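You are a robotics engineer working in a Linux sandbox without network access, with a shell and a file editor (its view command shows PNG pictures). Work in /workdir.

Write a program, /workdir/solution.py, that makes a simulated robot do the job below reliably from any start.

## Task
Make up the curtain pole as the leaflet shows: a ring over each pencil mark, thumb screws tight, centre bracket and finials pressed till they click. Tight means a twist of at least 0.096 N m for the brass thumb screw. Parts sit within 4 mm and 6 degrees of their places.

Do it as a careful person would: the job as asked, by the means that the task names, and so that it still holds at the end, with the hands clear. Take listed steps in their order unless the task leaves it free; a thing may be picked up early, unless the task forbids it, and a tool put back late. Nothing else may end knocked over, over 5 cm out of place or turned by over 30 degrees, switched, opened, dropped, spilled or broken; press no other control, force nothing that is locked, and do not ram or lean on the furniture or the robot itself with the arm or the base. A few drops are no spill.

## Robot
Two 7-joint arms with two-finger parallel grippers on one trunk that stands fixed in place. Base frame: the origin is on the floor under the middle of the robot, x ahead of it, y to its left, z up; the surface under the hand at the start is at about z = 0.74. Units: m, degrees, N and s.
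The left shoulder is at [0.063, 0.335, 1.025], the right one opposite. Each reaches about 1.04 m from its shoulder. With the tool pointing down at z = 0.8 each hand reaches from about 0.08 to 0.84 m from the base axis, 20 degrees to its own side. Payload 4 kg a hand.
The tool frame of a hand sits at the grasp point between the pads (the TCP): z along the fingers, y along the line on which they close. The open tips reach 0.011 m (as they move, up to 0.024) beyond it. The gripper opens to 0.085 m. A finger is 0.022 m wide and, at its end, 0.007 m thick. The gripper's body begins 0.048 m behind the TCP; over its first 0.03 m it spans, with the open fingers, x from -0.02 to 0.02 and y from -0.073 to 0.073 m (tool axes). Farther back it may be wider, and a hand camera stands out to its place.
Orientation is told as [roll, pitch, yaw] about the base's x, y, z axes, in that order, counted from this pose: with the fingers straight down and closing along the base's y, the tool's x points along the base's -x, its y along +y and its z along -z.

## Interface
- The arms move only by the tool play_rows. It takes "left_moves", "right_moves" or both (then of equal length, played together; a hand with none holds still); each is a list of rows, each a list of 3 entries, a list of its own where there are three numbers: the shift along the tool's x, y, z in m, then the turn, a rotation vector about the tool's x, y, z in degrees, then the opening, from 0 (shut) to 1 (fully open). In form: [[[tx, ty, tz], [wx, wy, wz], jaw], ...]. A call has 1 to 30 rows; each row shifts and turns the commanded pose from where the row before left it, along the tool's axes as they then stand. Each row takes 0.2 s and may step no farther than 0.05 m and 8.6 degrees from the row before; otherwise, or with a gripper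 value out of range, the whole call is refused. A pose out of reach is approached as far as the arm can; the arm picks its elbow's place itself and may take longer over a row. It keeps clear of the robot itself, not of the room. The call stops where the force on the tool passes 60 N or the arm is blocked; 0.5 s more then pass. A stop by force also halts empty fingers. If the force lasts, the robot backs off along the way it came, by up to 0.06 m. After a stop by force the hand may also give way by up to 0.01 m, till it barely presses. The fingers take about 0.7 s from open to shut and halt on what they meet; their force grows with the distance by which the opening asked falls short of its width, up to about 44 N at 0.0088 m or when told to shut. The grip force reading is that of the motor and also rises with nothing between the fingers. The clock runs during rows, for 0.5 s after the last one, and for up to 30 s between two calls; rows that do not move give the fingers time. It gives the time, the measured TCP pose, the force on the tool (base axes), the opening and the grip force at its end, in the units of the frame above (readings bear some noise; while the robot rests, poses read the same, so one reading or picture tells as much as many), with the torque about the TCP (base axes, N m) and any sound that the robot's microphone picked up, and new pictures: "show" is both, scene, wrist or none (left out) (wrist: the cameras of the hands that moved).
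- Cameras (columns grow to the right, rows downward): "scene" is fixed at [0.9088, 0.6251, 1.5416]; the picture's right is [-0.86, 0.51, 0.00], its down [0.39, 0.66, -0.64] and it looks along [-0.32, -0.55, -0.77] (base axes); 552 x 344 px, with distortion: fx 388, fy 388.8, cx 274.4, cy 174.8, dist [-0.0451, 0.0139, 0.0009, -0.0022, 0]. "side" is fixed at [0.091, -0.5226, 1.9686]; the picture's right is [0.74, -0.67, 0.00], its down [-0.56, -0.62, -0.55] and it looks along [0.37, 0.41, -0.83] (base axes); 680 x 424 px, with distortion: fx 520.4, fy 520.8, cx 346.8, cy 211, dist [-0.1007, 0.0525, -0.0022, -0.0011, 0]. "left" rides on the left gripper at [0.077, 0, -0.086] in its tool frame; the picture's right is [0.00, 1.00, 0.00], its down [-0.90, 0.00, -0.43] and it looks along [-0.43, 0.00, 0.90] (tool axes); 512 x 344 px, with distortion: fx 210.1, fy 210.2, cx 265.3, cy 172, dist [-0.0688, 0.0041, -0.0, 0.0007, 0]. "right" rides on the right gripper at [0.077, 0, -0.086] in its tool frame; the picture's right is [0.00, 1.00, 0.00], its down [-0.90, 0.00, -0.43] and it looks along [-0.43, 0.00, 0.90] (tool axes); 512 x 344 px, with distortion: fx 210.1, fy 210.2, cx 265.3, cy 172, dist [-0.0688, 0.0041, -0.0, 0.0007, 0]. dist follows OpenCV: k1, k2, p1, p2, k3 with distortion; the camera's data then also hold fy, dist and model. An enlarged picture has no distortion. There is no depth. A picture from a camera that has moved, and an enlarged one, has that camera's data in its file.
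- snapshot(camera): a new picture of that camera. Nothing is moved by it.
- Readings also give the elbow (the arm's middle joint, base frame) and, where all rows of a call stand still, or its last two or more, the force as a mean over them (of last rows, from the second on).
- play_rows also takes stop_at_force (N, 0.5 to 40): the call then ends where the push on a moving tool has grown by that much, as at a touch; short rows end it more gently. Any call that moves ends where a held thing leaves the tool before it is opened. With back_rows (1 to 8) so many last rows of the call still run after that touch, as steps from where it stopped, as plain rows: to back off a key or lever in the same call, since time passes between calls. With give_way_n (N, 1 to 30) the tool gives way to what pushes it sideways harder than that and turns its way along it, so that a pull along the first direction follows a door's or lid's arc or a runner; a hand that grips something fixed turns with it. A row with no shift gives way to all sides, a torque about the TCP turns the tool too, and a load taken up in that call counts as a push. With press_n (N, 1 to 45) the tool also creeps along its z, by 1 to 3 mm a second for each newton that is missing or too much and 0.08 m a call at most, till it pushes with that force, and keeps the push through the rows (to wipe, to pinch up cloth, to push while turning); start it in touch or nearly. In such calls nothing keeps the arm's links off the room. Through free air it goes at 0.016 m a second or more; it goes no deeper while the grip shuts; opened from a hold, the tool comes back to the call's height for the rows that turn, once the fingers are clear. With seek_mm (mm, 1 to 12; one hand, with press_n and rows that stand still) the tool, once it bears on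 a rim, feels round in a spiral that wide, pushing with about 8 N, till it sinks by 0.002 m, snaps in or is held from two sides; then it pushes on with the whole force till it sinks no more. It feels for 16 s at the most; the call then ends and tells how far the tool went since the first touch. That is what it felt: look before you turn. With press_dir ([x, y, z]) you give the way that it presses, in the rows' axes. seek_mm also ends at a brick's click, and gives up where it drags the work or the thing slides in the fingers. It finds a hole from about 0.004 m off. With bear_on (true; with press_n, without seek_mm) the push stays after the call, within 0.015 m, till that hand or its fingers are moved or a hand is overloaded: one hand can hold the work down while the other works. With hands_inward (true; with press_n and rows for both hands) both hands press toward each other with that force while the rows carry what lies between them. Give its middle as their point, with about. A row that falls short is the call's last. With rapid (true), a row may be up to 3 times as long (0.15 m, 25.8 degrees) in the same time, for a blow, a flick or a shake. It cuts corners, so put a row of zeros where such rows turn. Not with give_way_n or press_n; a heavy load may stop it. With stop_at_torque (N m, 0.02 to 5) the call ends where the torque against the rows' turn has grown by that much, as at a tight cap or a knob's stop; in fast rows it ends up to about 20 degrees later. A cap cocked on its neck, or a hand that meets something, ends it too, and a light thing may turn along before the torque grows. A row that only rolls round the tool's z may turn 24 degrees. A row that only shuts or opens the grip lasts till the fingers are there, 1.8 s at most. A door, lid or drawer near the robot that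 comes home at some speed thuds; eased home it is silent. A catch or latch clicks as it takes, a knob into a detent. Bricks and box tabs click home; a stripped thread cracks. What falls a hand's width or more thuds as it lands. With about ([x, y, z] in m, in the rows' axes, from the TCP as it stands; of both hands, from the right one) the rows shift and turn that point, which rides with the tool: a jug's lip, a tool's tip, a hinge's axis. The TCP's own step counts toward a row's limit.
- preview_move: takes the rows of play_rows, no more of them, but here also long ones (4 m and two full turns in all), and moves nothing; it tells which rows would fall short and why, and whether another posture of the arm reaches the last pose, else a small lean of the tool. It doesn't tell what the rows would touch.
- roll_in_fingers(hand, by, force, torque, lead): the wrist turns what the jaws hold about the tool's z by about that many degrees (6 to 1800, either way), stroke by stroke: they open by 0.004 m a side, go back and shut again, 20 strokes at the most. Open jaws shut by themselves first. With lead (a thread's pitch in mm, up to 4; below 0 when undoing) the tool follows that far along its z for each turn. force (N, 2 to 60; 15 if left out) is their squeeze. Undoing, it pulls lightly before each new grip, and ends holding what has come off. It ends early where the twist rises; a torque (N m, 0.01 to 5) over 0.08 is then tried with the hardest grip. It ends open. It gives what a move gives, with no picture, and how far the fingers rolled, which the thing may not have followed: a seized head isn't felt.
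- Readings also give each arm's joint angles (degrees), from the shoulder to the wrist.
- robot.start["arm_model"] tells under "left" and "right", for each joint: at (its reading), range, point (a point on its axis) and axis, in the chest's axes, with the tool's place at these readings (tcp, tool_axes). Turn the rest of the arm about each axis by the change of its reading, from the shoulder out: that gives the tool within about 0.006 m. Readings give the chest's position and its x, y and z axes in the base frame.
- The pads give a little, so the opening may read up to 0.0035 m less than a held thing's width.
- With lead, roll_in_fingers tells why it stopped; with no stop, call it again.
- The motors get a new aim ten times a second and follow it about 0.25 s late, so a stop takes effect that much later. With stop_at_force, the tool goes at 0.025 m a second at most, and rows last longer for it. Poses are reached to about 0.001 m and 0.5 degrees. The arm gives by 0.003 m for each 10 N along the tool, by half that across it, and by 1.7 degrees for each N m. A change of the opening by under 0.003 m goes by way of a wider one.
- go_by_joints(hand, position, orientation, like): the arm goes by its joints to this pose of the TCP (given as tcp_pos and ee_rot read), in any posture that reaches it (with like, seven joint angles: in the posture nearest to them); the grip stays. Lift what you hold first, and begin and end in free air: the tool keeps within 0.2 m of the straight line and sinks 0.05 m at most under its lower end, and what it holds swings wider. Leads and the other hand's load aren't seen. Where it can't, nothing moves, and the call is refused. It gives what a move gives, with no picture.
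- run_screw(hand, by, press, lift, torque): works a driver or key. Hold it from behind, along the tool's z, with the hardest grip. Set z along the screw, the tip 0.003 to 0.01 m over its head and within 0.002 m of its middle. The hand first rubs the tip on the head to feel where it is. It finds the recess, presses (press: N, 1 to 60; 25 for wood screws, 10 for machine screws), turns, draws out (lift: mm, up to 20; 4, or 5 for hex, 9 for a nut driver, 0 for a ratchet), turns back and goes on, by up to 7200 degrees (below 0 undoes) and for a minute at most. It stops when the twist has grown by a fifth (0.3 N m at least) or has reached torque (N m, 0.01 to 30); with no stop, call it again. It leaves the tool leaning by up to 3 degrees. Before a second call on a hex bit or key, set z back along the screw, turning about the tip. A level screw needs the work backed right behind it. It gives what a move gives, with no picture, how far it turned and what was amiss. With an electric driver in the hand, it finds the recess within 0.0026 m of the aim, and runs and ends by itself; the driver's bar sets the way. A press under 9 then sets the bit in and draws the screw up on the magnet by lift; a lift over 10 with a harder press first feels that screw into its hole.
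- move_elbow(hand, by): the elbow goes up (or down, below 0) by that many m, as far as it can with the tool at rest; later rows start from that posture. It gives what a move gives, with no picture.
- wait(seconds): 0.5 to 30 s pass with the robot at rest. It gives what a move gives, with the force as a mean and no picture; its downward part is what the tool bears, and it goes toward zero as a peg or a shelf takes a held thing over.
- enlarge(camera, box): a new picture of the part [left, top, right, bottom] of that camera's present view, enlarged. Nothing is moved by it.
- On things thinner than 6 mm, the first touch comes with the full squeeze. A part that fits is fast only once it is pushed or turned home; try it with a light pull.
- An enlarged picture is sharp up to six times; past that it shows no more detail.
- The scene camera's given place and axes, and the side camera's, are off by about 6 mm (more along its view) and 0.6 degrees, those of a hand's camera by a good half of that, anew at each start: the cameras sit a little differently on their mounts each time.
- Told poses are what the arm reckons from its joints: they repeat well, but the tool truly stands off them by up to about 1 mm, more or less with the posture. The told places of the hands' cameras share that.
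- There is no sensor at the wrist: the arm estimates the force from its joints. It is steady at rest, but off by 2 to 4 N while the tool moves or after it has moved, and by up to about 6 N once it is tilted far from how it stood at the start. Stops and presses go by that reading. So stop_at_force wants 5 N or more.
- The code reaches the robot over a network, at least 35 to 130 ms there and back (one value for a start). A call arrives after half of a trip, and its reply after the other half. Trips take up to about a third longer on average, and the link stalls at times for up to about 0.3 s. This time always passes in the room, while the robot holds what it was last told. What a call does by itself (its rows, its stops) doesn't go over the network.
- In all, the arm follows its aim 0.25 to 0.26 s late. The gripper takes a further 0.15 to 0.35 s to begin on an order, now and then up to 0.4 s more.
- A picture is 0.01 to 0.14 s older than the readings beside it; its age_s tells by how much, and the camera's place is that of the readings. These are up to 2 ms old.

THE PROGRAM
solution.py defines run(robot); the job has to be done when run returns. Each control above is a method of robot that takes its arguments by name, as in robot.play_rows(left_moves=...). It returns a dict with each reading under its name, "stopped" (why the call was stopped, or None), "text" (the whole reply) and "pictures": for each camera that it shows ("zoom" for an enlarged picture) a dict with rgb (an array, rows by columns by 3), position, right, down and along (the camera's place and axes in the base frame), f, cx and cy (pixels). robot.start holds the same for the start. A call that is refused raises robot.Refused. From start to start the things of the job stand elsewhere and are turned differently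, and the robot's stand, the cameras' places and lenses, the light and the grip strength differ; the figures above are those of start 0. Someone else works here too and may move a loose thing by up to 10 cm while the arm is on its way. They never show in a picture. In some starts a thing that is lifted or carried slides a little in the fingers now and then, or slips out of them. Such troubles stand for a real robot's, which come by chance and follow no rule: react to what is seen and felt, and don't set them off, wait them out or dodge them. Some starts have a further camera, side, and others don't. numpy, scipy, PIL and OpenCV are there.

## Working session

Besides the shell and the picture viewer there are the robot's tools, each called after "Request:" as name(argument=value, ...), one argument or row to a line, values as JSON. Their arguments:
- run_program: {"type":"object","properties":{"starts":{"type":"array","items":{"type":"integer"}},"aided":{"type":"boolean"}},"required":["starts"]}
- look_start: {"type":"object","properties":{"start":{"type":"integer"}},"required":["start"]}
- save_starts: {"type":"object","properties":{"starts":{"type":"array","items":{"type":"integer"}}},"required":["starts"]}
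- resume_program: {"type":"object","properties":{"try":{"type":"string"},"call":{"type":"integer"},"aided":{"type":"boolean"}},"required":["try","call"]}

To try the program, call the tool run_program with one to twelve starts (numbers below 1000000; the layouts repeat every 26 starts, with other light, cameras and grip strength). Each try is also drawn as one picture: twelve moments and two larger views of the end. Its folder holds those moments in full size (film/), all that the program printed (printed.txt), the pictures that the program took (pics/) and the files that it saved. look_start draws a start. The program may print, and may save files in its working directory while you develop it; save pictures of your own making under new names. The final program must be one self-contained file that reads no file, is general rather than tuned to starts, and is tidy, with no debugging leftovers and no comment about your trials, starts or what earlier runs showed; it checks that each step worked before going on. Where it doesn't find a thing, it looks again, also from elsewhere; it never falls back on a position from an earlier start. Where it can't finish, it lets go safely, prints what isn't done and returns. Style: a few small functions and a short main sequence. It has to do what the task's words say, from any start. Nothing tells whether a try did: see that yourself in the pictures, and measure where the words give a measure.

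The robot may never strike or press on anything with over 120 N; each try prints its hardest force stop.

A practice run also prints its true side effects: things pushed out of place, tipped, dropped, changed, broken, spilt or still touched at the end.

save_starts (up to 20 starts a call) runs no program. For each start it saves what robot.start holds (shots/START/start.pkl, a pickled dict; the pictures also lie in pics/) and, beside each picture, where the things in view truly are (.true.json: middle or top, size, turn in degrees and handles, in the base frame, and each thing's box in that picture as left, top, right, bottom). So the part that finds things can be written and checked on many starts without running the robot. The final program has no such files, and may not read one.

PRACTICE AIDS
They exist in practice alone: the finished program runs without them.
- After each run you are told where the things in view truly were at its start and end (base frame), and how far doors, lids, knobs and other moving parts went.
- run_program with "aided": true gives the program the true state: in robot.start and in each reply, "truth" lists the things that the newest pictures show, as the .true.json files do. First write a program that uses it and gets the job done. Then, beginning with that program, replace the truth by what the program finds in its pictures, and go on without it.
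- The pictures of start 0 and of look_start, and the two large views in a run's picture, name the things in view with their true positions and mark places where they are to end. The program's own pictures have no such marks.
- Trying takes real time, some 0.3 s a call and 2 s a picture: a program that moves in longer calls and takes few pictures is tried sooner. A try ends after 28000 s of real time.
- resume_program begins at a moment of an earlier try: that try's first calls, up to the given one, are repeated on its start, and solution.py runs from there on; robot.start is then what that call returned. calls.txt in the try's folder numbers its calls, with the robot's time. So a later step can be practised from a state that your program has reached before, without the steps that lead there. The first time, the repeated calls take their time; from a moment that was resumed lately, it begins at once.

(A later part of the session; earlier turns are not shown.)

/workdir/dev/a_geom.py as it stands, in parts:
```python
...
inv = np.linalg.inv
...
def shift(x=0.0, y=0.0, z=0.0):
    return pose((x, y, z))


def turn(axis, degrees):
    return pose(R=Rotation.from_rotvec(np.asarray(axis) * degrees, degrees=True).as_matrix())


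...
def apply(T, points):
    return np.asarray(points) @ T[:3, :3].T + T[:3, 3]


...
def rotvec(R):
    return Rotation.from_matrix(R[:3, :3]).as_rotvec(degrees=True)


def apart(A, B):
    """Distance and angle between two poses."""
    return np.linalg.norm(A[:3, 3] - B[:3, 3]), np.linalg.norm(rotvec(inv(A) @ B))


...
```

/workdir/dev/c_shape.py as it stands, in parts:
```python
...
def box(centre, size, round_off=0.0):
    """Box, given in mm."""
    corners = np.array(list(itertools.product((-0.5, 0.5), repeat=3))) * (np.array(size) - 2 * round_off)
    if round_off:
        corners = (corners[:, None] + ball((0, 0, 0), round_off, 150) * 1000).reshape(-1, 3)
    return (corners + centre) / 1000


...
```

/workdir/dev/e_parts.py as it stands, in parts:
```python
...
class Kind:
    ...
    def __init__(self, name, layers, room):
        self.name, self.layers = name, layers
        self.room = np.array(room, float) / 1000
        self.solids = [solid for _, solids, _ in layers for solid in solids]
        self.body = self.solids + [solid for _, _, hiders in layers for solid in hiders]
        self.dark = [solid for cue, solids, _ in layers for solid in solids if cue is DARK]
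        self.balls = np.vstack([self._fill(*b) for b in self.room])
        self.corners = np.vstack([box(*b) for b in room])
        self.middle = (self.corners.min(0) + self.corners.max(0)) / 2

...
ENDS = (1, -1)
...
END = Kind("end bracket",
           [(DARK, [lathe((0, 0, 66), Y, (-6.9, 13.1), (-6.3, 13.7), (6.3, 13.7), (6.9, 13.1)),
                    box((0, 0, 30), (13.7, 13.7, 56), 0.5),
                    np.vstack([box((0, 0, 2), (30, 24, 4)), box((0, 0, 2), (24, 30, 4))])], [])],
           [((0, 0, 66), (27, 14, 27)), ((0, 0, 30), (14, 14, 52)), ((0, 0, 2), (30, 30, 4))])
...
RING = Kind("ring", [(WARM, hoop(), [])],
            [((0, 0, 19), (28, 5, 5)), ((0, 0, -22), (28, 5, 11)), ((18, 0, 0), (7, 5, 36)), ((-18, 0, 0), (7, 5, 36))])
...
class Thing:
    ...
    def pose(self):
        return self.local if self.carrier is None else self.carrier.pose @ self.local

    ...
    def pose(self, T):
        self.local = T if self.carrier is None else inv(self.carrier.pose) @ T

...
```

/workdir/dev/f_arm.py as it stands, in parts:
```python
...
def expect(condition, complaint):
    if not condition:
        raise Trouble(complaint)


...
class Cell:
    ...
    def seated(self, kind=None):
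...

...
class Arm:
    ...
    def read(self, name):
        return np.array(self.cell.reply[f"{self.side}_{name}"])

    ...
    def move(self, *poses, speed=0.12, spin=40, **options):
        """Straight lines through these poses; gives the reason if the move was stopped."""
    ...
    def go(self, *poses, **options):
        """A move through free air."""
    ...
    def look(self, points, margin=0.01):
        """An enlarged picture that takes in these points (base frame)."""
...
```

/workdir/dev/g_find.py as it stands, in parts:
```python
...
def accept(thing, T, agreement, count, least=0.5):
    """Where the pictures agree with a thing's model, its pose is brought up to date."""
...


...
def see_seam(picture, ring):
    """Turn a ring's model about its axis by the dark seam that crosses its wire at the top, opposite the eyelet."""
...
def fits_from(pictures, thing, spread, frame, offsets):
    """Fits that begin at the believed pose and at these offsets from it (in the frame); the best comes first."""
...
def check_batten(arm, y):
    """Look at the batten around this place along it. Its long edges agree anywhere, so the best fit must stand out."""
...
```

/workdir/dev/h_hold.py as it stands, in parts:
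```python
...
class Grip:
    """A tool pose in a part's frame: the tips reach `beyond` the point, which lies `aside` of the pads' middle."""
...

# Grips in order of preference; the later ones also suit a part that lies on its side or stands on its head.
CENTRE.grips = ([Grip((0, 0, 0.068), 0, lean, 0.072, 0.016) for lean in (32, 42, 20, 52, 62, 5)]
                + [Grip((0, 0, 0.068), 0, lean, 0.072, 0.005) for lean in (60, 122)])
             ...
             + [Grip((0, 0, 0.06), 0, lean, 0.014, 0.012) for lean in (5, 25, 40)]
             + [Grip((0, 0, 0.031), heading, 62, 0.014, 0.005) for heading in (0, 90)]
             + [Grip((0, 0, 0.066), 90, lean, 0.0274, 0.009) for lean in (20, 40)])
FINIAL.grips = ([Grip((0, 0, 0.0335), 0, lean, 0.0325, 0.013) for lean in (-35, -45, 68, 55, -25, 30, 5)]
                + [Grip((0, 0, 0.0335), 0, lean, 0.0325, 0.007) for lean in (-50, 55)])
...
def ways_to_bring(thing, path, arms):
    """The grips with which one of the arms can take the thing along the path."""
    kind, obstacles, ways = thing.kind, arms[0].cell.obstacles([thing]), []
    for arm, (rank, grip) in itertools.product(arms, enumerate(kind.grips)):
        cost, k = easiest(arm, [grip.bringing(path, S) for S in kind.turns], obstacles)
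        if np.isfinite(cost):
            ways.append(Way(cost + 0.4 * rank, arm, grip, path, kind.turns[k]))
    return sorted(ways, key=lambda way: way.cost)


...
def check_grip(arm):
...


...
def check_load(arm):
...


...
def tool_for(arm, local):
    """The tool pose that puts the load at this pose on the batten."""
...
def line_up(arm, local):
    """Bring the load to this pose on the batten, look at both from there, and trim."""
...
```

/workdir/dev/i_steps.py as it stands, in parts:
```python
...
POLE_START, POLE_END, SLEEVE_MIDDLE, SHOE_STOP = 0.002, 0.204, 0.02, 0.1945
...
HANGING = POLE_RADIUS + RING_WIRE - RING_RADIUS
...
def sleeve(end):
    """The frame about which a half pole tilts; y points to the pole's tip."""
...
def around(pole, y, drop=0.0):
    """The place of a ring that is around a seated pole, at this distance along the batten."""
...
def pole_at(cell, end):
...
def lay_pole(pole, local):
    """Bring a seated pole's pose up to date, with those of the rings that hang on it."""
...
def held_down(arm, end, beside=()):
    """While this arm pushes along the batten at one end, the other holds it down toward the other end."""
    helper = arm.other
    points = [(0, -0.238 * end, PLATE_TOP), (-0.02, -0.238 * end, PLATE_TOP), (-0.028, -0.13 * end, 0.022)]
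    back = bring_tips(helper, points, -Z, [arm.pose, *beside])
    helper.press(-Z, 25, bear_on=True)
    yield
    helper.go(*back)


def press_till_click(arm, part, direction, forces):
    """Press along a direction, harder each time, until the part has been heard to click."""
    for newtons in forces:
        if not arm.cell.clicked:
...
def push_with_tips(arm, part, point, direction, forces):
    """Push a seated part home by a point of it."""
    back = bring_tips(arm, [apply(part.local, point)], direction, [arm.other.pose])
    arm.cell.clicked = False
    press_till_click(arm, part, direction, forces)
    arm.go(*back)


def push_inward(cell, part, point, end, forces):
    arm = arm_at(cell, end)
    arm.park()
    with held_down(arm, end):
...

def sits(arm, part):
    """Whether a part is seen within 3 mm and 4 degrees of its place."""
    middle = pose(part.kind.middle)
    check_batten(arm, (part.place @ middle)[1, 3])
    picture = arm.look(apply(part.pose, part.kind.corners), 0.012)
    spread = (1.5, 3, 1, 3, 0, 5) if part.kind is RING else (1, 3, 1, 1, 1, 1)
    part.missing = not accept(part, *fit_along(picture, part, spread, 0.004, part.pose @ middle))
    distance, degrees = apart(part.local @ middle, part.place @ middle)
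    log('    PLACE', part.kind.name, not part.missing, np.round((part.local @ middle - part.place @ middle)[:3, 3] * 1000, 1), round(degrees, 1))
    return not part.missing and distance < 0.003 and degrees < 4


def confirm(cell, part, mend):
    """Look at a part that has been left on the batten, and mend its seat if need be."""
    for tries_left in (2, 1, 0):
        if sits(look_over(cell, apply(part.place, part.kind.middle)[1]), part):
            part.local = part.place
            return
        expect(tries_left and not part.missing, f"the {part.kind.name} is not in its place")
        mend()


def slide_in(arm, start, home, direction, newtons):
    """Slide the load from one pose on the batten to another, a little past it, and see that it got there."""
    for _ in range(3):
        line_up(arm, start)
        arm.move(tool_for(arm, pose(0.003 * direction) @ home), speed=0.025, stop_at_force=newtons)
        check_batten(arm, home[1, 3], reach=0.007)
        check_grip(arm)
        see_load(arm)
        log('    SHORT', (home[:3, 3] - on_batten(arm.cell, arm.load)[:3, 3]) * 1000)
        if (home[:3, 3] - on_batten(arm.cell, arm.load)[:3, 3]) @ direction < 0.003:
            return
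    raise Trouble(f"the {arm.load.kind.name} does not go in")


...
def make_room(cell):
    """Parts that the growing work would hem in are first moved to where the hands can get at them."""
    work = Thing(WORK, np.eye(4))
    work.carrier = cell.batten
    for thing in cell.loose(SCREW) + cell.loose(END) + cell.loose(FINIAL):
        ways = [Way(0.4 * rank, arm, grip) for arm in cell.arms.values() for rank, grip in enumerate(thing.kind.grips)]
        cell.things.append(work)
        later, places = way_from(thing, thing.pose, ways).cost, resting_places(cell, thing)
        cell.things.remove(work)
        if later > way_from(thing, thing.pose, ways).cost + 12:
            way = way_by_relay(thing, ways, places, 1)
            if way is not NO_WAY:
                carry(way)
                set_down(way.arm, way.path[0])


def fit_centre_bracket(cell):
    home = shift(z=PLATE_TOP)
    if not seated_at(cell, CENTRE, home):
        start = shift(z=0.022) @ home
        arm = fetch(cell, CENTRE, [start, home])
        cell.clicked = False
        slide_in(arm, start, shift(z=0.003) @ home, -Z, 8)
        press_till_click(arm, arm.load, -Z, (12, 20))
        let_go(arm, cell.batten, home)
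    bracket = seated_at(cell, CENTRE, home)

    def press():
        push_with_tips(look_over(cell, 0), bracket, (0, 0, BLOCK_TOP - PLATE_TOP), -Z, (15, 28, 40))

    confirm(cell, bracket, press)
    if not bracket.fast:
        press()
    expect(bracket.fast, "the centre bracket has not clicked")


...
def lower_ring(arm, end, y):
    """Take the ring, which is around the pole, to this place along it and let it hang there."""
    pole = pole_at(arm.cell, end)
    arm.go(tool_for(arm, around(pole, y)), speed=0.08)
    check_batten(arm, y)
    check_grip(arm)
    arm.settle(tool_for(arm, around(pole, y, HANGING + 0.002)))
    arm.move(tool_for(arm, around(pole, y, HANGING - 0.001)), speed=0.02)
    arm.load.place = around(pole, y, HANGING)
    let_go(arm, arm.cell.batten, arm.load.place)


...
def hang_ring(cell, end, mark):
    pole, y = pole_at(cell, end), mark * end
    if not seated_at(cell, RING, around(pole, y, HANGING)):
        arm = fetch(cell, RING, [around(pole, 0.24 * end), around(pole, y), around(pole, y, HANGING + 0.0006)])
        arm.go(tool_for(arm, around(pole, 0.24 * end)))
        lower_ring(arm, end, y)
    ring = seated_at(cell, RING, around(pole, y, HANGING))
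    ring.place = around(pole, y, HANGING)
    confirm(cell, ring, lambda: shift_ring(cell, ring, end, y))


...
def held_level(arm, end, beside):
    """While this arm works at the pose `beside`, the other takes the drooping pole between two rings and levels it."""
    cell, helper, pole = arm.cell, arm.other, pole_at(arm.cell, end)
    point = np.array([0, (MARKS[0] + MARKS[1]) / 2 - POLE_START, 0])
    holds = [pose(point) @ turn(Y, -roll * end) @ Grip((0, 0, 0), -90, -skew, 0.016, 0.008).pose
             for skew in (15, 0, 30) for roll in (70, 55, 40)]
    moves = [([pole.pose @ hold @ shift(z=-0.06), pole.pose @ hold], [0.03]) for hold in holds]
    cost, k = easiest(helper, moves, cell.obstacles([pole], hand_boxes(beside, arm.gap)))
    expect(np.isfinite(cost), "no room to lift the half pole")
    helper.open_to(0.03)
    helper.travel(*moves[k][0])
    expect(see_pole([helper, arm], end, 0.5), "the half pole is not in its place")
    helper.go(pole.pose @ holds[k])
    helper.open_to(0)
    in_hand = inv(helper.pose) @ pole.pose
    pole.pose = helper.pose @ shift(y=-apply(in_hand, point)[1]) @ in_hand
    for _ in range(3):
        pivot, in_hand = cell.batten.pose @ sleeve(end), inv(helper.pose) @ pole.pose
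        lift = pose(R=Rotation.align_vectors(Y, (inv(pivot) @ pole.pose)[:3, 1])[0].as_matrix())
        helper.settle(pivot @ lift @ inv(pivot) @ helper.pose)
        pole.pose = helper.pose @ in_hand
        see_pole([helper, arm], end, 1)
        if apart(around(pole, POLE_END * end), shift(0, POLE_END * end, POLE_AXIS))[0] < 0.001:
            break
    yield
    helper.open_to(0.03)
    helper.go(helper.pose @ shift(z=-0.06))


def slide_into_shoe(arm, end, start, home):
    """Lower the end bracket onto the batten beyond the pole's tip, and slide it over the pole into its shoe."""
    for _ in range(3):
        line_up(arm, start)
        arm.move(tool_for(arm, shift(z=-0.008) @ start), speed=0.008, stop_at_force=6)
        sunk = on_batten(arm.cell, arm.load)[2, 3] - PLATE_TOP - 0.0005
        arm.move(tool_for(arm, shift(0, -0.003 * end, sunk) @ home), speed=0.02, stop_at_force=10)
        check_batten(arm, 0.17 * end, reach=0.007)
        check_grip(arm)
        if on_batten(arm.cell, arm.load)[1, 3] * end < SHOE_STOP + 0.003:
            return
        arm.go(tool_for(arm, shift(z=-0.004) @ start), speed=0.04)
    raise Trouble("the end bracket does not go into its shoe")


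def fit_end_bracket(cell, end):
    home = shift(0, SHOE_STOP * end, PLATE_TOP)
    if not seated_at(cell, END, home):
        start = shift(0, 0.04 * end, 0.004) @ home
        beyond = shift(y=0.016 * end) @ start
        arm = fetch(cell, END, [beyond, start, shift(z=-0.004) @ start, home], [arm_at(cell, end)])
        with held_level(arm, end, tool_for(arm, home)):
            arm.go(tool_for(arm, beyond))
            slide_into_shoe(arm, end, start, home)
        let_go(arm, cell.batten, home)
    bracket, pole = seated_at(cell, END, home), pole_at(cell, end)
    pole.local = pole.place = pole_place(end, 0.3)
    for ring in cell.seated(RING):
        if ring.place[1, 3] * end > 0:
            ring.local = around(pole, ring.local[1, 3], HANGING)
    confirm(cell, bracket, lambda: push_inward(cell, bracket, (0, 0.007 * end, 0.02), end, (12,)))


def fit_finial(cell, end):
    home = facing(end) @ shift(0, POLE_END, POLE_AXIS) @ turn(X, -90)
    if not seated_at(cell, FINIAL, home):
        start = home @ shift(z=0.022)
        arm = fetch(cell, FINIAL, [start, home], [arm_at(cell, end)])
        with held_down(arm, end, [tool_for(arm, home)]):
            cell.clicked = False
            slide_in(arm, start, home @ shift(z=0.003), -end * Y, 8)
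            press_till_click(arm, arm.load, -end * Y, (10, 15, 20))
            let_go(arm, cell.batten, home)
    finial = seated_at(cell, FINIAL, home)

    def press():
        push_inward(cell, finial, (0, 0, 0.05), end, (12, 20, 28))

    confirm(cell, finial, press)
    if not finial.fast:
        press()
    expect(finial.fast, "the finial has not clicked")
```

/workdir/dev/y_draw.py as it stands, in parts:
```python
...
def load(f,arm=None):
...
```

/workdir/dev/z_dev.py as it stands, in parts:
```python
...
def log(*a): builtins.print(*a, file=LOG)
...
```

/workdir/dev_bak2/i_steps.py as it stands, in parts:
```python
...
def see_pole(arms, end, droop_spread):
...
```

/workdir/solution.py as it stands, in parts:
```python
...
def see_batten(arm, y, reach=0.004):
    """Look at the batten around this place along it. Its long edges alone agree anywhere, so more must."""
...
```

```bash
cd /workdir/dev; cat z_dev.py build.sh off.sh sec.sh y_seq.txt y_mock.py; diff ../dev_bak2/i_steps.py i_steps.py; cat ../dev_bak2/g_find.py
```

```text
# ---- development aids
import pickle, sys, time, traceback, base64, zlib, builtins
np.set_printoptions(precision=4, suppress=True, linewidth=190)
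LOG = open('log.txt', 'w', buffering=1)
def log(*a): builtins.print(*a, file=LOG)
class Dev: torque = False; quiet = False; calls = 0; pics = 0; tag = ''; cell = None; t0 = time.time()
_call = Cell.call
def _logged(self, control, **k):
    Dev.cell = self
    try: r = _call(self, control, **k); Dev.calls += 1
    except self.robot.Refused as e:
        log('  REFUSED', control, k.get('hand'), np.round(k.get('position', 0), 3), np.round(k.get('orientation', 0)), np.round(k.get('like', 0)), 'from', self.reply.get(str(k.get('hand')) + '_joint angles'), e); raise
    if control not in ('enlarge', 'snapshot'):
        h = k.get('hand') or ('left' if 'left_moves' in k else 'right')
        extra = {a: b for a, b in r.items() if a not in KNOWN and 'allow' not in a and 'mean' not in a and 'still' not in a}
        opts = {a: np.round(b, 2).tolist() if not isinstance(b, (bool, str)) else b for a, b in k.items() if 'moves' not in a and a not in ('hand', 'position', 'orientation', 'like')}
        c = lambda v: str(v).replace(',', '')
        opts.pop('press_dir', 0)
        log(f"  #{Dev.calls} {r.get('time_s')} {control[:2]} {h[0]}{len(k.get(h + '_moves', []))} {opts or ''}", c(r.get(h + '_tcp_pos')), c(r.get(h + '_ee_rot')), 'F', c(r.get(h + '_mean force', r.get(h + '_wrist_force'))), 'M' + c(r.get(h + '_ft_torque')) if Dev.torque else '', 'g', r.get(h + '_finger_gap'), r.get(h + '_grip_force'),
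            np.round(r.get(h + '_joint angles')).astype(int).tolist() if control[:2] == 'go' else '', r['stopped'] or '', extra or '')
    return r
Cell.call = _logged
KNOWN = {'stopped', 'text', 'time_s', 'pictures', 'truth', 'chest position', 'chest axes'} | {f'{h}_{n}' for h in ('left', 'right') for n in ('tcp_pos', 'ee_rot', 'wrist_force', 'ft_torque', 'finger_gap', 'grip_force', 'joint angles', 'elbow')}
_pinit = Picture.__init__
def _pic(self, data, arm):
    _pinit(self, data, arm); Dev.pics += 1
    self.name = f'p{Dev.calls + 0:04d}'
    things = [(t.kind.name, t.pose, 'hand' if isinstance(t.carrier, Arm) else 'batten' if t.carrier else None) for t in arm.cell.things]
    d = dict(data, side=arm.side, gap=arm.gap, camera=arm.camera, things=things, T=arm.pose, q=arm.read('joint angles'), other_q=arm.other.read('joint angles'), other_T=arm.other.pose, bounds=dict(table=arm.cell.table, front=arm.cell.front, left=arm.cell.left, right=arm.cell.right), truth=arm.cell.reply.get('truth'))
    d['rgb'] = cv2.imencode('.png', data['rgb'])[1]
    pickle.dump(d, open(self.name + '.pkl', 'wb'))
Picture.__init__ = _pic
_fit = fit
FITS = []
def fit(pictures, thing, spread, reach, frame=None):
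    r = _fit(pictures, thing, spread, reach, frame)
    F = thing.pose if frame is None else frame
    D = inv(F) @ r[0] @ inv(thing.pose) @ F
    if not Dev.quiet:
        log(f"    fit {thing.kind.name} {[p.name for p in pictures][:2]} d={np.round(D[:3, 3] * 1000, 2)} r={np.round(rotvec(D), 2)} q={r[1]:.2f} n={r[2]} at {r[0][:3, 3]}")
        FITS.append(([p.name for p in pictures], thing.kind.name, thing.pose, r[0]))
    return r
def scene(cell, name, P=None, size=0.15, cam='scene'):
    lens = cell.robot.start['pictures'].get(cam) or START_LENS[cam]
    c = np.array([lens['right'], lens['down'], lens['along']]) @ (np.array(P) - lens['position']); u = np.array([lens['cx'], lens['cy']]) + lens['f'] * c[:2] / c[2]; w = size / c[2] * lens['f'] / 2
    H, W = lens['rgb'].shape[:2]
    r = cell.call('enlarge', camera=cam, box=[int(max(0, u[0] - 1.6 * w)), int(max(0, u[1] - w)), int(min(W, u[0] + 1.6 * w)), int(min(H, u[1] + w))])
    cv2.imwrite(name + '.png', r['pictures']['zoom']['rgb'][..., ::-1])
def truth(cell, *names):
    r = cell.call('snapshot', camera='side'); t = r.get('truth') or []
    log('TRUTH', [(x['name'], x['centre'], x['yaw'], x['tilt']) for x in t if any(n in x['name'] for n in names)])
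def save_state(cell, name):
    ix = {id(t): i for i, t in enumerate(cell.things)}
    st = dict(things=[(t.kind.name, t.local, t.carrier.side if isinstance(t.carrier, Arm) else ix.get(id(t.carrier))) for t in cell.things], more=[(t.place, t.missing, t.fast) for t in cell.things],
              arms={s: {k: (v if k != 'grip' or v is None else v.__dict__) for k, v in a.__dict__.items() if k != 'cell'} for s, a in cell.arms.items()},
              cell={k: v for k, v in cell.__dict__.items() if k not in ('robot', 'reply', 'arms', 'things', 'batten')}, calls=Dev.calls,
              lens={c: {k: (v if k != 'rgb' else np.zeros(v.shape[:2] + (0,))) for k, v in p.items()} for c, p in cell.robot.start['pictures'].items()})
    pickle.dump(st, open(f'state_{name}.pkl', 'wb')); log('STATE', name, 'call', Dev.calls, 'time', cell.reply['time_s'], 'real', round(time.time() - Dev.t0))
def load_state(robot, text):
    st = pickle.loads(zlib.decompress(base64.b64decode(text)))
    robot.start['pictures'] = st['lens']
    cell = Cell(robot); K = {v.name: v for v in globals().values() if isinstance(v, Kind)}
    cell.things = [Thing(K[n], T) for n, T, c in st['things']]
    for t, (n, T, c) in zip(cell.things, st['things']): t.carrier = cell.arms[c] if isinstance(c, str) else None if c is None else cell.things[c]
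    for t, m in zip(cell.things, st['more']): t.place, t.missing, t.fast = m
    cell.batten = next((t for t in cell.things if t.kind is BATTEN), None)
    for s, a in st['arms'].items(): cell.arms[s].__dict__.update(a)
    for a in cell.arms.values():
        if a.grip: d = a.grip; a.grip = Grip((0, 0, 0), 0, 0, 0, 0); a.grip.__dict__.update(d)
    cell.__dict__.update(st['cell']); Dev.calls = st['calls']
    return cell
def guarded(body):
    def run(robot):
        try: body(robot)
        except Exception: log(traceback.format_exc()); builtins.print(traceback.format_exc()[-200:])
        pickle.dump(FITS, open('fits.pkl', 'wb')); log('END real', round(time.time() - Dev.t0), 'calls', Dev.calls, 'pics', Dev.pics)
    return run
KINDS={'oak batten':BATTEN,'centre bracket':CENTRE,'end bracket':END,'half pole':POLE,'brass thumb screw':SCREW,'brass ball finial':FINIAL,'brass curtain ring':RING}
def from_truth(tt):
    things=[]
    for t in tt:
        k=KINDS.get(t['name']); x,y,z=t['centre']
        if k is None: continue
        if k is BATTEN: T=standing(x,y,TABLE,(t['yaw']+180)%180-90)
        elif k is POLE: T=standing(x,y,TABLE+IN_CRADLE,(t['yaw']+90)%180-90)
        elif k is RING: T=standing(x,y,TABLE+IN_RACK,(t['yaw']+180)%180-90)
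        elif k is SCREW and t['tilt']>150: T=standing(x,y,TABLE+0.022)@turn(X,180)
        else: T=standing(x,y,TABLE,t['yaw']+90)
        things.append(Thing(k,T))
    poles=sorted([t for t in things if t.kind is POLE],key=lambda t:t.pose[0,3]); rings=[t for t in things if t.kind is RING]
    if len(poles)==2:
        T=poles[0].pose.copy(); T[:3,3]=(poles[0].pose[:3,3]+poles[1].pose[:3,3])/2; T[2,3]=TABLE; things.append(Thing(CRADLE,T))
        poles[0].pose=poles[0].pose@shift(y=-0.108); poles[1].pose=poles[1].pose@turn(Z,180)@shift(y=-0.108)
    if len(rings)==6:
        T=rings[0].pose.copy(); T[:3,3]=np.mean([r.pose[:3,3] for r in rings],0); T[2,3]=TABLE; things.append(Thing(RACK,T))
    return things
def aided_things(cell):
    tt=[]
    for cam in ('scene','side','left','right'):
        if cam in cell.robot.start['pictures']:
            for t in cell.call('snapshot',camera=cam).get('truth') or []:
                if not any(o['name']==t['name'] and o['centre']==t['centre'] for o in tt): tt.append(t)
    cell.things=from_truth(tt); cell.batten=next(t for t in cell.things if t.kind is BATTEN)
    ys=[t.pose[1,3] for t in cell.things]; cell.left=max(0.42,max(ys)+0.04); cell.right=min(-0.54,min(ys)-0.04)
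    log([t.kind.name for t in cell.things])
def where(cell,thing):
    T=inv(cell.batten.pose)@thing.pose; log('    AT',thing.kind.name,np.round(T[:3,3]*1000,1),'y',np.round(T[:3,1],3),'z',np.round(T[:3,2],3))
def tr(cell,*names,cam='scene'):
    if 'truth' not in cell.robot.start: return
    t=cell.call('snapshot',camera=cam).get('truth')
    if not t: return
    b=[x for x in t if 'batten' in x['name']][0]; B=standing(*b['centre'][:2],TABLE,(b['yaw']+180)%180-90)
    log('      TRUE batten',b['centre'],b['yaw'],[(x['name'][-6:],np.round(apply(inv(B),x['centre'])*1000,1).tolist(),round((x['yaw']-b['yaw']+90)%180-90,1),x['tilt']) for x in t if any(n in x['name'] for n in names) and x['centre'][2]>0.79],cell.clicked)
#!/bin/bash
# usage: build.sh main.py [state.pkl]
cd /workdir/dev
cat [a-k]_*.py z_dev.py > /workdir/solution.py
if [ -n "$2" ]; then python3 -c "
import base64,zlib,sys,pickle
b=open('$2','rb').read(); print('STATE=%r'%base64.b64encode(zlib.compress(b)).decode()); print('resume at call',pickle.loads(b)['calls'],file=sys.stderr)" >> /workdir/solution.py; fi
cat $1 >> /workdir/solution.py
python3 -m py_compile /workdir/solution.py
#!/bin/bash
# usage: off.sh script.py [extra files]  -- runs script after the library
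cd /workdir/dev; s=$1; shift
cat [a-k]_*.py y_mock.py y_draw.py $s > /tmp/off_$$.py; python3 /tmp/off_$$.py "$@"
#!/bin/bash
# usage: sec.sh run step  -- the log of one step, condensed
awk -v s="$2" '/^STEP/{on=($2==s)} on' /workdir/runs/$1/log.txt | grep -v "^STATE" | sed -E "s/np.float64//g; s/ +at \[.*//; s/  +/ /g; s/\[ /[/g; s/'p0*([0-9]+)'/\1/g; s/thumb screw/screw/; s/stopped \((left|right) hand\)://"
# offline run of the whole sequence with perfect perception
log=lambda *a:None; tr=where=scene=save_state=lambda *a,**k:None
def refit(*a,**k): return True
Arm.look=lambda *a,**k:None
def check_grip(arm): pass
def see_load(arm): return True
def see_batten(*a,**k): return True
def sits(arm,part): return True
def stroke(arm,tools): pass
_bt=bring_tips
def bring_tips(arm,points,d,b):
    r=_bt(arm,points,d,b); L=inv(arm.cell.batten.pose)@r[0]; OUT.append(f'<{L[1,3]*100:.0f} {angle(L[:3,2],-Z):.0f}>'); return r
_ph=[0]
def see_knob(arm,screw): return 0
def _press(self,*a,**k): self.cell.clicked=True
Arm.press=_press
_open=Arm.open_to
def _o(self,o):
    _open(self,o)
    if o==0 and self.grip: self.cell.robot.r[self.side+'_finger_gap']=self.grip.width; self.cell.reply.update(self.cell.robot.r)
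Arm.open_to=_o
_gap=Arm.gap
Arm.gap=property(lambda s: s.grip.width if s.load else float(s.read('finger_gap')))
OUT=[]
_plan=plan
def plan(cell,kind,path,arms):
    t0=time.time(); w=_plan(cell,kind,path,arms); OUT.append(f"{kind.name.split()[0][:2]}{w.arm.side[0].upper()}{kind.grips.index(w.grip)}:{w.cost:.0f}"+('' if w.path is path else f'>{np.round(w.path[0][:2,3],2)}')+(f'({time.time()-t0:.0f}s)' if time.time()-t0>4 else '')); return w
_sd=set_down
def set_down(arm,T): OUT.append(f'[down {arm.load.kind.name[:3]} {arm.side[0]}{arm.load.kind.grips.index(arm.grip)}]'); _sd(arm,T)
_route=Arm.route
def _r(self,p):
    l=_route(self,p)
    if l is None: OUT.append('noroute:'+'/'.join(f.name for f in __import__('traceback').extract_stack()[-5:-2]))
    return l
Arm.route=_r
def one(n):
    del OUT[:]; t0=time.time(); c=mock_cell(n); c.table=cv2.convexHull(np.vstack([apply(t.pose,t.kind.corners)[:,:2] for t in c.things]).astype(np.float32))
    steps=[(make_room,),(fit_centre_bracket,)]+[(f,e) for f in (fit_pole,fit_screw) for e in (1,-1)]+[(hang_ring,e,m) for e in (1,-1) for m in MARKS]+[(f,e) for f in (fit_end_bracket,fit_finial) for e in (1,-1)]
    try:
        for a in c.arms.values(): a.park()
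        for f,*a in steps: f(c,*a)
    except Trouble as e: OUT.append(f'FAIL {f.__name__}{a} {e}')
    return f"{n} {time.time()-t0:.0f}s "+' '.join(OUT)
if __name__=='__main__':
    import multiprocessing as mp
    with mp.Pool() as p:
        for r in p.imap(one,[int(a) for a in sys.argv[1:]] or range(26)): print(r,flush=True)
import sys,pickle,types,time
sys.path.insert(0,'/workdir/dev')
from truth import truth as true_things, start as start_of
np.set_printoptions(precision=4,suppress=True,linewidth=170)
class Mock:
    class Refused(Exception): pass
    def __init__(s,n):
        s.start=start_of(n); s.r={k:v for k,v in s.start.items() if k!='pictures'}; s.T={}; s.trace=[]
    def _set(s,h,T,q):
        s.r[h+'_tcp_pos']=T[:3,3].tolist(); s.r[h+'_ee_rot']=Rotation.from_matrix(T[:3,:3]@TOOL_DOWN).as_euler('xyz',degrees=True).tolist(); s.r[h+'_joint angles']=list(q)
    def _get(s,h): return pose(s.r[h+'_tcp_pos'],Rotation.from_euler('xyz',s.r[h+'_ee_rot'],degrees=True).as_matrix()@TOOL_DOWN)
    def go_by_joints(s,hand,position,orientation,like):
        T=pose(position,Rotation.from_euler('xyz',orientation,degrees=True).as_matrix()@TOOL_DOWN); s._set(hand,T,like); s.trace.append((hand,np.round(position,2).tolist(),np.round(like).astype(int).tolist()))
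        return dict(s.r,stopped=None,text='')
    def play_rows(s,left_moves=None,right_moves=None,**k):
        for h,rows in (('left',left_moves),('right',right_moves)):
            if not rows: continue
            T=s._get(h); q=np.array(s.r[h+'_joint angles'])
            for t,w,j in rows:
                T=T@twist(np.r_[t,np.radians(w)]); J,st=postures(h,T); c=np.abs(J-q).max(1)+np.where(np.isinf(st),30,st); q=J[c.argmin()]
            s._set(h,T,q); s.r[h+'_finger_gap']=rows[-1][2]*0.085
        return dict(s.r,stopped=None,text='')
KINDS={'oak batten':BATTEN,'centre bracket':CENTRE,'end bracket':END,'half pole':POLE,'brass thumb screw':SCREW,'brass ball finial':FINIAL,'brass curtain ring':RING}
def from_truth(tt):
    things=[]
    for t in tt:
        k=KINDS.get(t['name']); x,y,z=t['centre']
        if k is None: continue
        if k is BATTEN: T=standing(x,y,TABLE,(t['yaw']+180)%180-90)
        elif k is POLE: T=standing(x,y,TABLE+IN_CRADLE,(t['yaw']+90)%180-90)
        elif k is RING: T=standing(x,y,TABLE+IN_RACK,(t['yaw']+180)%180-90)
        elif k is SCREW and t['tilt']>150: T=standing(x,y,TABLE+0.022)@turn(X,180)
        else: T=standing(x,y,TABLE,t['yaw']+90)
        things.append(Thing(k,T))
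    poles=sorted([t for t in things if t.kind is POLE],key=lambda t:t.pose[0,3]); rings=[t for t in things if t.kind is RING]
    if len(poles)==2:
        T=poles[0].pose.copy(); T[:3,3]=(poles[0].pose[:3,3]+poles[1].pose[:3,3])/2; T[2,3]=TABLE; things.append(Thing(CRADLE,T))
        poles[0].pose=poles[0].pose@shift(y=-0.108); poles[1].pose=poles[1].pose@turn(Z,180)@shift(y=-0.108)
    if len(rings)==6:
        T=rings[0].pose.copy(); T[:3,3]=np.mean([r.pose[:3,3] for r in rings],0); T[2,3]=TABLE; things.append(Thing(RACK,T))
    return things
def mock_cell(n):
    cell=Cell(Mock(n)); cell.things=from_truth(true_things(n)); cell.batten=next(t for t in cell.things if t.kind is BATTEN)
    cell.front=0.5; ys=[t.pose[1,3] for t in cell.things]; cell.left=max(0.42,max(ys)+0.04); cell.right=min(-0.54,min(ys)-0.04)
    return cell
def why(cell,thing,tools,opening):
    ts=[t for t in cell.things if t is not thing]; ob=cell.obstacles([thing])
    names=[t.kind.name for t in ts for _ in t.kind.room]+['table','left','right','rear','rear']
    g=gaps_to(ob,moved_balls(along_path(tools),hand_balls(opening))); o=np.argsort(g)[:3]
    return [(names[k],round(g[k]*1000,1)) for k in o]
48,52c48,52
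< def see_pole(arms, end, droop_spread):
<     cell = arms[0].cell
<     pole = pole_at(cell, end)
<     pictures = [arm.look(apply(pole.pose, box((0, 130, 0), (16, 180, 16)))) for arm in arms]
<     return refit(pictures, pole, (0.4, 2, 0.4, droop_spread, 0, 1), 0.004, cell.batten.pose @ sleeve(end))
---
> def lay_pole(pole, local):
>     """Bring a seated pole's pose up to date, with those of the rings that hang on it."""
>     pole.local = local
>     for ring in pole.carrier.cell.seated(RING):
>         pass
# ---------------------------------------------------------------- finding things

ON_TABLE = (8, 8, 0.3, 0.1, 0.1, 8)
IN_HAND = (1.5, 0.5, 1.5, 0.7, 1.5, 0.7)
SLID = (6, 0.5, 6, 1.5, 12, 1.5)


def upright_at(T):
    return pose(T[:3, 3])


def accept(thing, T, agreement, count, least=0.5):
    """Where the pictures agree with a thing's model, its pose is brought up to date."""
    agrees = agreement > least and count > 20
    if agrees:
        thing.pose = T
    return agrees


def refit(pictures, thing, spread, reach, frame=None):
    return accept(thing, *fit(pictures, thing, spread, reach, frame))


def see_standing(arm, thing, reach):
    spread = (5, 5, 1, 2, 2, 5) if thing.kind is RING else ON_TABLE
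    picture = arm.look(apply(thing.pose, thing.kind.corners), 0.003 + reach)
    return refit([picture], thing, spread, reach, pose(thing.middle))


def see_load(arm):
    """Look at the thing in the fingers, allowing that it may have slid or swung about the line on which they close."""
    thing, frame = arm.load, arm.pose @ shift(z=0.012)
    near = box((0, 30, 0), (16, 60, 16)) if thing.kind is POLE else thing.kind.corners
    pictures = [arm.look(apply(thing.pose, near), 0.009)]
    firm, slid = fit(pictures, thing, IN_HAND, 0.004, frame), fit(pictures, thing, SLID, 0.012, frame)
    return accept(thing, *(slid if slid[1] > firm[1] + 0.08 else firm))


def fit_along(picture, thing, spread, reach, frame):
    """Like fit; where the outline agrees poorly, the thing is also sought up to 3 cm away along the batten."""
    believed, along = thing.pose, picture.arm.cell.batten.pose[:3, 1]
    best = fit([picture], thing, spread, reach, frame)
    for offset in (0, 0.012, -0.012, 0.024, -0.024):
        if best[1] < 0.8:
            thing.pose = pose(offset * along) @ believed
            other = fit([picture], thing, np.multiply(spread, 1.5), 0.007, pose(offset * along) @ frame)
            best = other if other[1] > best[1] + 0.1 else best
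    thing.pose = believed
    return best


def see_batten(arm, y, reach=0.004):
    """Look at the batten around this place along it. Its long edges alone agree anywhere, so more must."""
    batten = arm.cell.batten
    picture = arm.look(apply(batten.pose, box((0, 1000 * np.clip(y, -0.17, 0.17), 22), (75, 160, 0))), 0.003 + reach)
    spread = (750 * reach, 750 * reach, 0.3, 0.03, 0.03, 150 * reach)
    return accept(batten, *fit_along(picture, batten, spread, reach, batten.pose @ shift(y=y)), least=0.7)


def check_batten(arm, y, reach=0.004):
    expect(see_batten(arm, y, reach), "the batten is not where it was")


def batten_pictures(arm):
    """Close pictures of the batten from several sides."""
    cell, pictures = arm.cell, []
    middle = cell.batten.pose @ shift(0, 0.06 * arm.out, PLATE_TOP)
    for heading, lean, distance in ((0, 30, 0.22), (-50, 50, 0.24), (0, 65, 0.26), (45, 50, 0.24)):
        try:
            arm.travel(viewpoint(middle[:3, 3], yaw_of(middle) + heading * arm.out, lean, distance))
        except Trouble:
            continue
        pictures.append(arm.look(apply(middle, box((0, 0, 0), (60, 230, 0)))))
    return pictures
```

```bash
cd /workdir/dev && python3 - <<'EOF'
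import re
s=open('i_steps.py').read()
def rep(a,b,n=1):
    global s
    assert s.count(a)>=1,a
    if n==1: assert s.count(a)==1,(a,s.count(a))
    s=s.replace(a,b)
rep('''def lay_pole(pole, local):
    """Bring a seated pole's pose up to date, with those of the rings that hang on it."""
    pole.local = local
    for ring in pole.carrier.cell.seated(RING):
        pass
''','''def rehang_rings(cell, end):
    """The rings follow their half pole."""
    pole = pole_at(cell, end)
    for ring in cell.seated(RING):
        if ring.place[1, 3] * end > 0:
            ring.local, ring.place = (around(pole, T[1, 3], HANGING) for T in (ring.local, ring.place))


def check_pole(arms, end, droop_spread=0.3):
    """Look at a seated half pole, which has some play in its sleeve."""
    cell = arms[0].cell
    pole, swung = pole_at(cell, end), [turn(Z, degrees * e) for degrees in (1.2, 2.4) for e in ENDS]
    pictures = [arm.look(apply(pole.pose, box((0, 130, 0), (16, 180, 16)))) for arm in arms]
    fits = fits_from(pictures, pole, (0.4, 2, 0.4, droop_spread, 0, 1), cell.batten.pose @ sleeve(end), swung)
    pole.missing = not accept(pole, *fits[0])
    expect(not pole.missing, "the half pole is not in its place")
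    rehang_rings(cell, end)
''')
rep('''    helper.press(-Z, 25, bear_on=True)
    yield
    helper.go(*back)
''','''    helper.press(-Z, 25, bear_on=True)
    try:
        yield
    finally:
        helper.move(shift(z=0.03) @ helper.pose)
        helper.aim = helper.pose
    helper.go(back[-1])
''')
a=s.index('def sits(arm, part):'); b=s.index('def confirm(')
s=s[:a]+'''def sits(arm, part):
    """Whether a part is seen within 3 mm of its place along the batten, near it otherwise, and within 5 degrees."""
    middle = apply(part.place, part.kind.middle)
    check_batten(arm, middle[1])
    picture = arm.look(apply(part.pose, part.kind.corners), 0.012)
    spread = (1.5, 3, 1, 3, 0, 5) if part.kind is RING else (1.5, 3, 1, 1, 1, 1)
    frame = arm.cell.batten.pose @ pose(apply(part.local, part.kind.middle))
    part.missing = not accept(part, *fits_from([picture], part, spread, frame, NEARBY)[0])
    if part.kind is RING and not part.missing:
        see_seam(picture, part)
    error, degrees = apply(part.local, part.kind.middle) - middle, apart(part.local, part.place)[1]
    log('    PLACE', part.kind.name, not part.missing, np.round(error * 1000, 1), np.round(rotvec(part.local @ inv(part.place)), 1))
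    return not part.missing and abs(error[1]) < 0.003 and np.linalg.norm(error) < 0.007 and degrees < 5


'''+s[b:]
rep('''    for _ in range(3):
        line_up(arm, start)
        arm.move(tool_for(arm, pose(0.003 * direction) @ home), speed=0.025, stop_at_force=newtons)
        check_batten(arm, home[1, 3], reach=0.007)
''','''    arm.cell.clicked = False
    for _ in range(3):
        line_up(arm, start)
        arm.move(tool_for(arm, pose(0.003 * direction) @ home), speed=0.025, stop_at_force=newtons)
        if arm.cell.clicked:
            return
        check_batten(arm, home[1, 3])
''')
rep('''        cell.clicked = False
        slide_in(arm, start, shift(z=0.003) @ home, -Z, 8)''','''        slide_in(arm, start, shift(z=0.003) @ home, -Z, 8)''')
rep('''            cell.clicked = False
            slide_in(arm, start, home @ shift(z=0.003), -end * Y, 8)''','''            slide_in(arm, start, home @ shift(z=0.003), -end * Y, 8)''')
rep('''    arm.go(tool_for(arm, around(pole, y)), speed=0.08)
    check_batten(arm, y)
    check_grip(arm)
''','''    arm.go(tool_for(arm, around(pole, y)), speed=0.08)
    check_load(arm)
    check_batten(arm, y)
    check_pole([arm], end)
''')
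rep('''        arm.go(tool_for(arm, around(pole, 0.24 * end)))
''','''        check_pole([arm], end)
        arm.go(tool_for(arm, around(pole, 0.24 * end)))
''')
rep('''    ring.place = around(pole, y, HANGING)
    confirm(''','''    confirm(''')
rep('''    expect(see_pole([helper, arm], end, 0.5), "the half pole is not in its place")
''','''    check_pole([helper, arm], end, 0.5)
''')
rep('''        see_pole([helper, arm], end, 1)
''','''        check_pole([helper, arm], end, 1)
''')
rep('check_batten(arm, 0.17 * end, reach=0.007)','check_batten(arm, 0.17 * end)')
rep('< SHOE_STOP + 0.003:','< SHOE_STOP + 0.008:')
rep('''    for ring in cell.seated(RING):
        if ring.place[1, 3] * end > 0:
            ring.local = around(pole, ring.local[1, 3], HANGING)
    confirm(cell, bracket''','''    rehang_rings(cell, end)
    confirm(cell, bracket''')
rep('enumerate(thing.kind.grips)]','enumerate(thing.kind.grips + thing.kind.spare)]')
open('i_steps.py','w').write(s)

s=open('h_hold.py').read()
rep('''             + [Grip((0, 0, 0.031), heading, 62, 0.014, 0.005) for heading in (0, 90)]
             + [Grip((0, 0, 0.066), 90, lean, 0.0274, 0.009) for lean in (20, 40)])
''','''             + [Grip((0, 0, 0.031), heading, 62, 0.014, 0.005) for heading in (0, 90)])
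END.spare = [Grip((0, 0, 0.066), 90, lean, 0.0274, 0.009) for lean in (20, 40)]
''')
rep('''itertools.product(arms, enumerate(kind.grips)):''','''itertools.product(arms, enumerate(kind.grips + kind.spare * (len(path) == 1))):''')
rep("# Grips in order of preference; the later ones also suit a part that lies on its side or stands on its head.","# Grips in order of preference; the later ones also suit a part that lies on its side or stands on its head.\n# Spare grips serve only to move a part to where it can be taken better.")
open('h_hold.py','w').write(s)
s=open('e_parts.py').read()
rep("        self.name, self.layers = name, layers\n","        self.name, self.layers, self.spare = name, layers, []\n")
open('e_parts.py','w').write(s)
s=open('y_seq.txt').read()
rep("def see_batten(*a,**k): return True","def check_batten(*a,**k): return True\ndef check_pole(*a,**k): return True")
rep("kind.grips.index(w.grip)","(kind.grips+kind.spare).index(w.grip)")
rep("arm.load.kind.grips.index(arm.grip)","(arm.load.kind.grips+arm.load.kind.spare).index(arm.grip)")
open('y_seq.txt','w').write(s)
s=open('m_full.py').read()
rep("kind.grips.index(w.grip)","(kind.grips+kind.spare).index(w.grip)")
open('m_full.py','w').write(s)
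EOF
grep -n "fit_along\|see_pole\|see_batten\|reach=0" *.py | grep -v "^m_[0-9]"; time OMP_NUM_THREADS=1 ./off.sh y_seq.txt
```

```text
0 19s [down end r7] ceR0:0 haL1:1 <-24 20> haR1:1 <24 20> thR0:0 thR0:0 riL4:3 riL4:3 riL4:3 riL3:5 riL3:5 riL3:5 enL1:9 enR1:3 fiL2:1 <-24 20> fiR0:0 <23 50>
1 11s ceR0:0 haL1:1 <-24 20> haR1:1 <24 20> thR0:0 thR0:0 riR3:3 riL4:3 riL4:3 riR4:2 riR4:3 riR4:2 enL7:7 enR2:10 fiL0:0 <-24 20> fiR1:1 <23 50>
2 11s ceR0:0 haL1:1 <-24 20> haR1:1 <24 20> thR0:0 thR0:0 riL4:3 riL4:3 riL4:3 riR3:3 riR3:3 riR2:5 enL1:3 enR0:6 fiL1:0 <-24 20> fiR2:1 <23 50>
3 9s ceR0:0 haL1:1 <-24 20> haR1:1 <24 35> thR0:0 thR0:0 riR3:4 riR3:4 riL3:3 riR4:2 riR4:2 riR4:3 enL0:5 enR0:5 fiL1:1 <-24 20> fiR1:1 <23 50>
4 12s ceL0:0 haL1:1 <-24 20> haR1:1 <24 20> thL0:0 thL2:1 riL4:3 riL4:2 riL4:3 riR0:6 riL4:25>[0.6  0.25] [down rin l4] riR3:3 riL4:25>[0.6  0.25] [down rin l4] riR3:3 enL0:5 enR2:10 fiL0:0 <-24 20> fiR1:0 <23 50>
5 37s ceR0:0 haL1:1 <-24 20> haR1:1 <24 20> thL0:0 thL3:21>[0.62 0.08](18s) [down thu l3] thR0:0 riL4:3 riL4:2 riL4:3 riR4:3 riR3:3 riR0:6 noroute:hang_ring/fetch/carry enL1:3 enR2:10 fiL0:0 <-24 20> fiR2:1 <23 50>
6 19s ceR0:0 haL1:1 <-24 0> haR1:1 <24 20> thR0:0 thL0:0 riL4:2 riL4:2 riL4:2 riR4:2 riR4:2 riR4:2 enR3:25>[ 0.6  -0.34] [down end r3] enL1:3 enR2:9 fiL2:1 noroute:fetch/carry/grasp noroute:fit_finial/fetch/carry <-24 20> fiR0:1 <23 50>
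7 11s ceR0:0 haL1:1 <-24 20> haR1:1 <24 20> thL0:0 thR0:0 riL4:3 riL4:3 riL4:3 riR3:3 riR3:3 riR2:5 enL0:5 enL3:26>[0.66 0.1 ] [down end l3] enR0:4 fiL1:0 <-24 20> fiR0:0 <23 50>
8 34s ceL0:0 haL1:1 <-24 20> haR1:1 <24 20> thL0:1 thR5:35>[ 0.69 -0.15](20s) [down thu r5] thR4:7 riL4:2 riL4:3 riL4:3 riR4:3 riR3:3 riR3:3 enL0:5 enR0:6 fiL2:1 <-24 20> fiR1:0 <23 50>
9 13s noroute:worker/one/park ceR0:0 haL1:1 <-24 20> haR1:1 <24 20> thR0:0 thL0:0 riL3:3 riL4:3 riL4:3 riR3:3 riR3:4 riR2:5 enL0:5 enR1:5 fiL1:1 <-24 20> fiR0:0 <23 50>
10 11s ceR0:0 haL1:1 <-24 20> haR1:1 <24 20> thR0:0 thR0:1 riL3:4 riL3:3 riL3:3 riR3:3 riR3:3 riR3:3 enR8:26>[0.72 0.06] [down end r8] enL1:2 enR1:6 fiL1:0 <-24 35> fiR2:1 <23 50>
11 11s ceR0:1 haL1:1 <-24 20> haR1:1 <24 20> thR0:0 thR0:0 riL4:2 riL4:3 riL4:2 riR4:3 riR3:3 riR3:3 enL0:6 enR0:6 fiL0:0 <-24 20> fiR2:1 <23 50>
12 13s ceR0:0 haL1:1 <-24 20> haR1:1 <24 20> thR0:0 thR0:0 riR4:2 riR4:2 riR4:2 riR4:3 riR3:3 riR2:6 enR3:24>[ 0.64 -0.32] [down end r3] enL1:3 enR3:25>[ 0.64 -0.32] [down end r3] enR1:4 fiL0:0 <-24 20> fiR2:1 <23 50>
13 11s ceR0:1 haL0:1 <-24 20> haR2:1 <24 35> thR0:0 thR1:2 riR1:5 riL3:3 riL3:3 riR3:3 riR2:5 riL4:24>[0.66 0.15] [down rin l4] riR4:3 enR4:25>[ 0.78 -0.02] [down end r4] enL0:3 enR0:5 fiL1:1 <-24 35> fiR2:1 <23 50>
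14 10s ceR0:0 haL1:1 <-24 20> haR1:1 <24 20> thR0:0 thR0:0 riL3:3 riL4:2 riL4:2 riR4:2 riR4:3 riR4:2 enL0:6 enR2:11 fiL1:0 <-24 20> fiR0:1 <23 50>
15 12s ceR0:0 haL1:1 <-24 0> haR1:1 <24 20> thL0:0 thL0:1 riL3:3 riL4:3 riL4:3 riR3:3 riR3:3 riR2:5 enR5:27>[0.74 0.1 ] [down end r5] enL0:4 enR0:7 fiL2:1 <-24 20> fiR0:0 <23 50>
16 9s ceR0:0 haL1:1 <-24 20> haR1:1 <24 20> thR0:0 thR0:0 riL3:3 riL4:3 riL4:3 riR4:2 riR4:2 riR3:3 enL0:5 enR0:5 fiL0:0 <-24 20> fiR1:1 <23 50>
17 13s ceR0:0 haL1:1 <-24 20> haR1:1 <24 20> thL0:0 thL2:1 riL4:2 riL4:3 riL4:3 riR3:3 riR2:5 riR0:6 enL1:4 enR0:5 fiL1:0 <-24 20> fiR2:1 <23 50>
18 13s ceR0:1 haL1:1 <-24 0> haR1:1 <24 35> thR0:0 thR0:0 riL3:3 riL3:3 riL3:3 riR3:3 riR3:3 riR2:5 enL0:7 enL0:24>[0.72 0.1 ] [down end l0] enR1:4 fiL2:1 <-24 20> fiR0:0 <23 50>
19 11s ceR0:0 haL1:1 <-24 20> haR1:1 <24 20> thR0:0 thR0:0 riL4:3 riL4:3 riL4:3 riR2:5 riR0:6 riL4:24>[0.6 0.2] [down rin l4] riR4:2 enL1:4 enR6:10 fiL1:0 <-24 20> fiR1:0 <23 50>
20 14s ceR4:3 haL1:1 <-24 0> haR1:1 <24 20> thL0:0 thR0:0 riL4:3 riL4:2 riL4:3 riR4:2 riR4:3 riR4:2 enR3:27>[ 0.68 -0.1 ] [down end r3] enL0:6 enR1:4 fiL2:1 <-24 20> fiR0:0 <24 50>
21 12s ceR0:0 haL1:1 <-24 20> haR1:1 <24 20> thR0:0 thL0:0 riL4:2 riL4:2 riL4:3 riR3:3 riR2:5 riR0:6 noroute:hang_ring/fetch/carry enL1:4 enR0:8 fiL2:1 <-24 20> fiR0:1 <23 50>
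22 10s ceR0:0 haL1:1 <-24 20> haR3:1 <24 20> thR0:0 thR0:1 riL3:3 riL3:4 riL4:3 riR3:3 riR3:3 riR0:6 enL2:8 enR3:26>[ 0.72 -0.08] [down end r3] enR0:5 fiL0:0 <-24 20> fiR3:1 <23 50>
23 9s ceR0:0 haL1:1 <-24 20> haR1:1 <24 20> thR0:0 thL0:0 riL3:3 riL4:3 riL4:2 riR2:6 riL4:24>[0.61 0.19] [down rin l4] riR4:2 riL4:24>[0.61 0.19] [down rin l4] riR4:2 enL2:9 enR0:7 fiL2:1 <-24 20> fiR1:1 <23 50>
24 9s ceR1:1 haL1:1 <-24 35> haR1:1 <24 20> thR0:0 thL0:0 riL3:3 riL4:3 riL4:3 riR3:3 riR3:3 riR2:5 enL0:5 enR0:5 fiL2:1 <-24 35> fiR2:1 <23 50>
25 13s ceL0:0 haL1:1 <-24 20> haR2:1 <24 20> thR0:0 thL0:0 riL4:3 riL4:3 riL4:3 riR3:3 riR2:5 riR0:6 noroute:hang_ring/fetch/carry enL1:5 enR0:7 fiL2:1 <-24 20> fiR0:1 <23 50>
real	3m1.405s
user	5m51.577s
sys	0m2.129s
```

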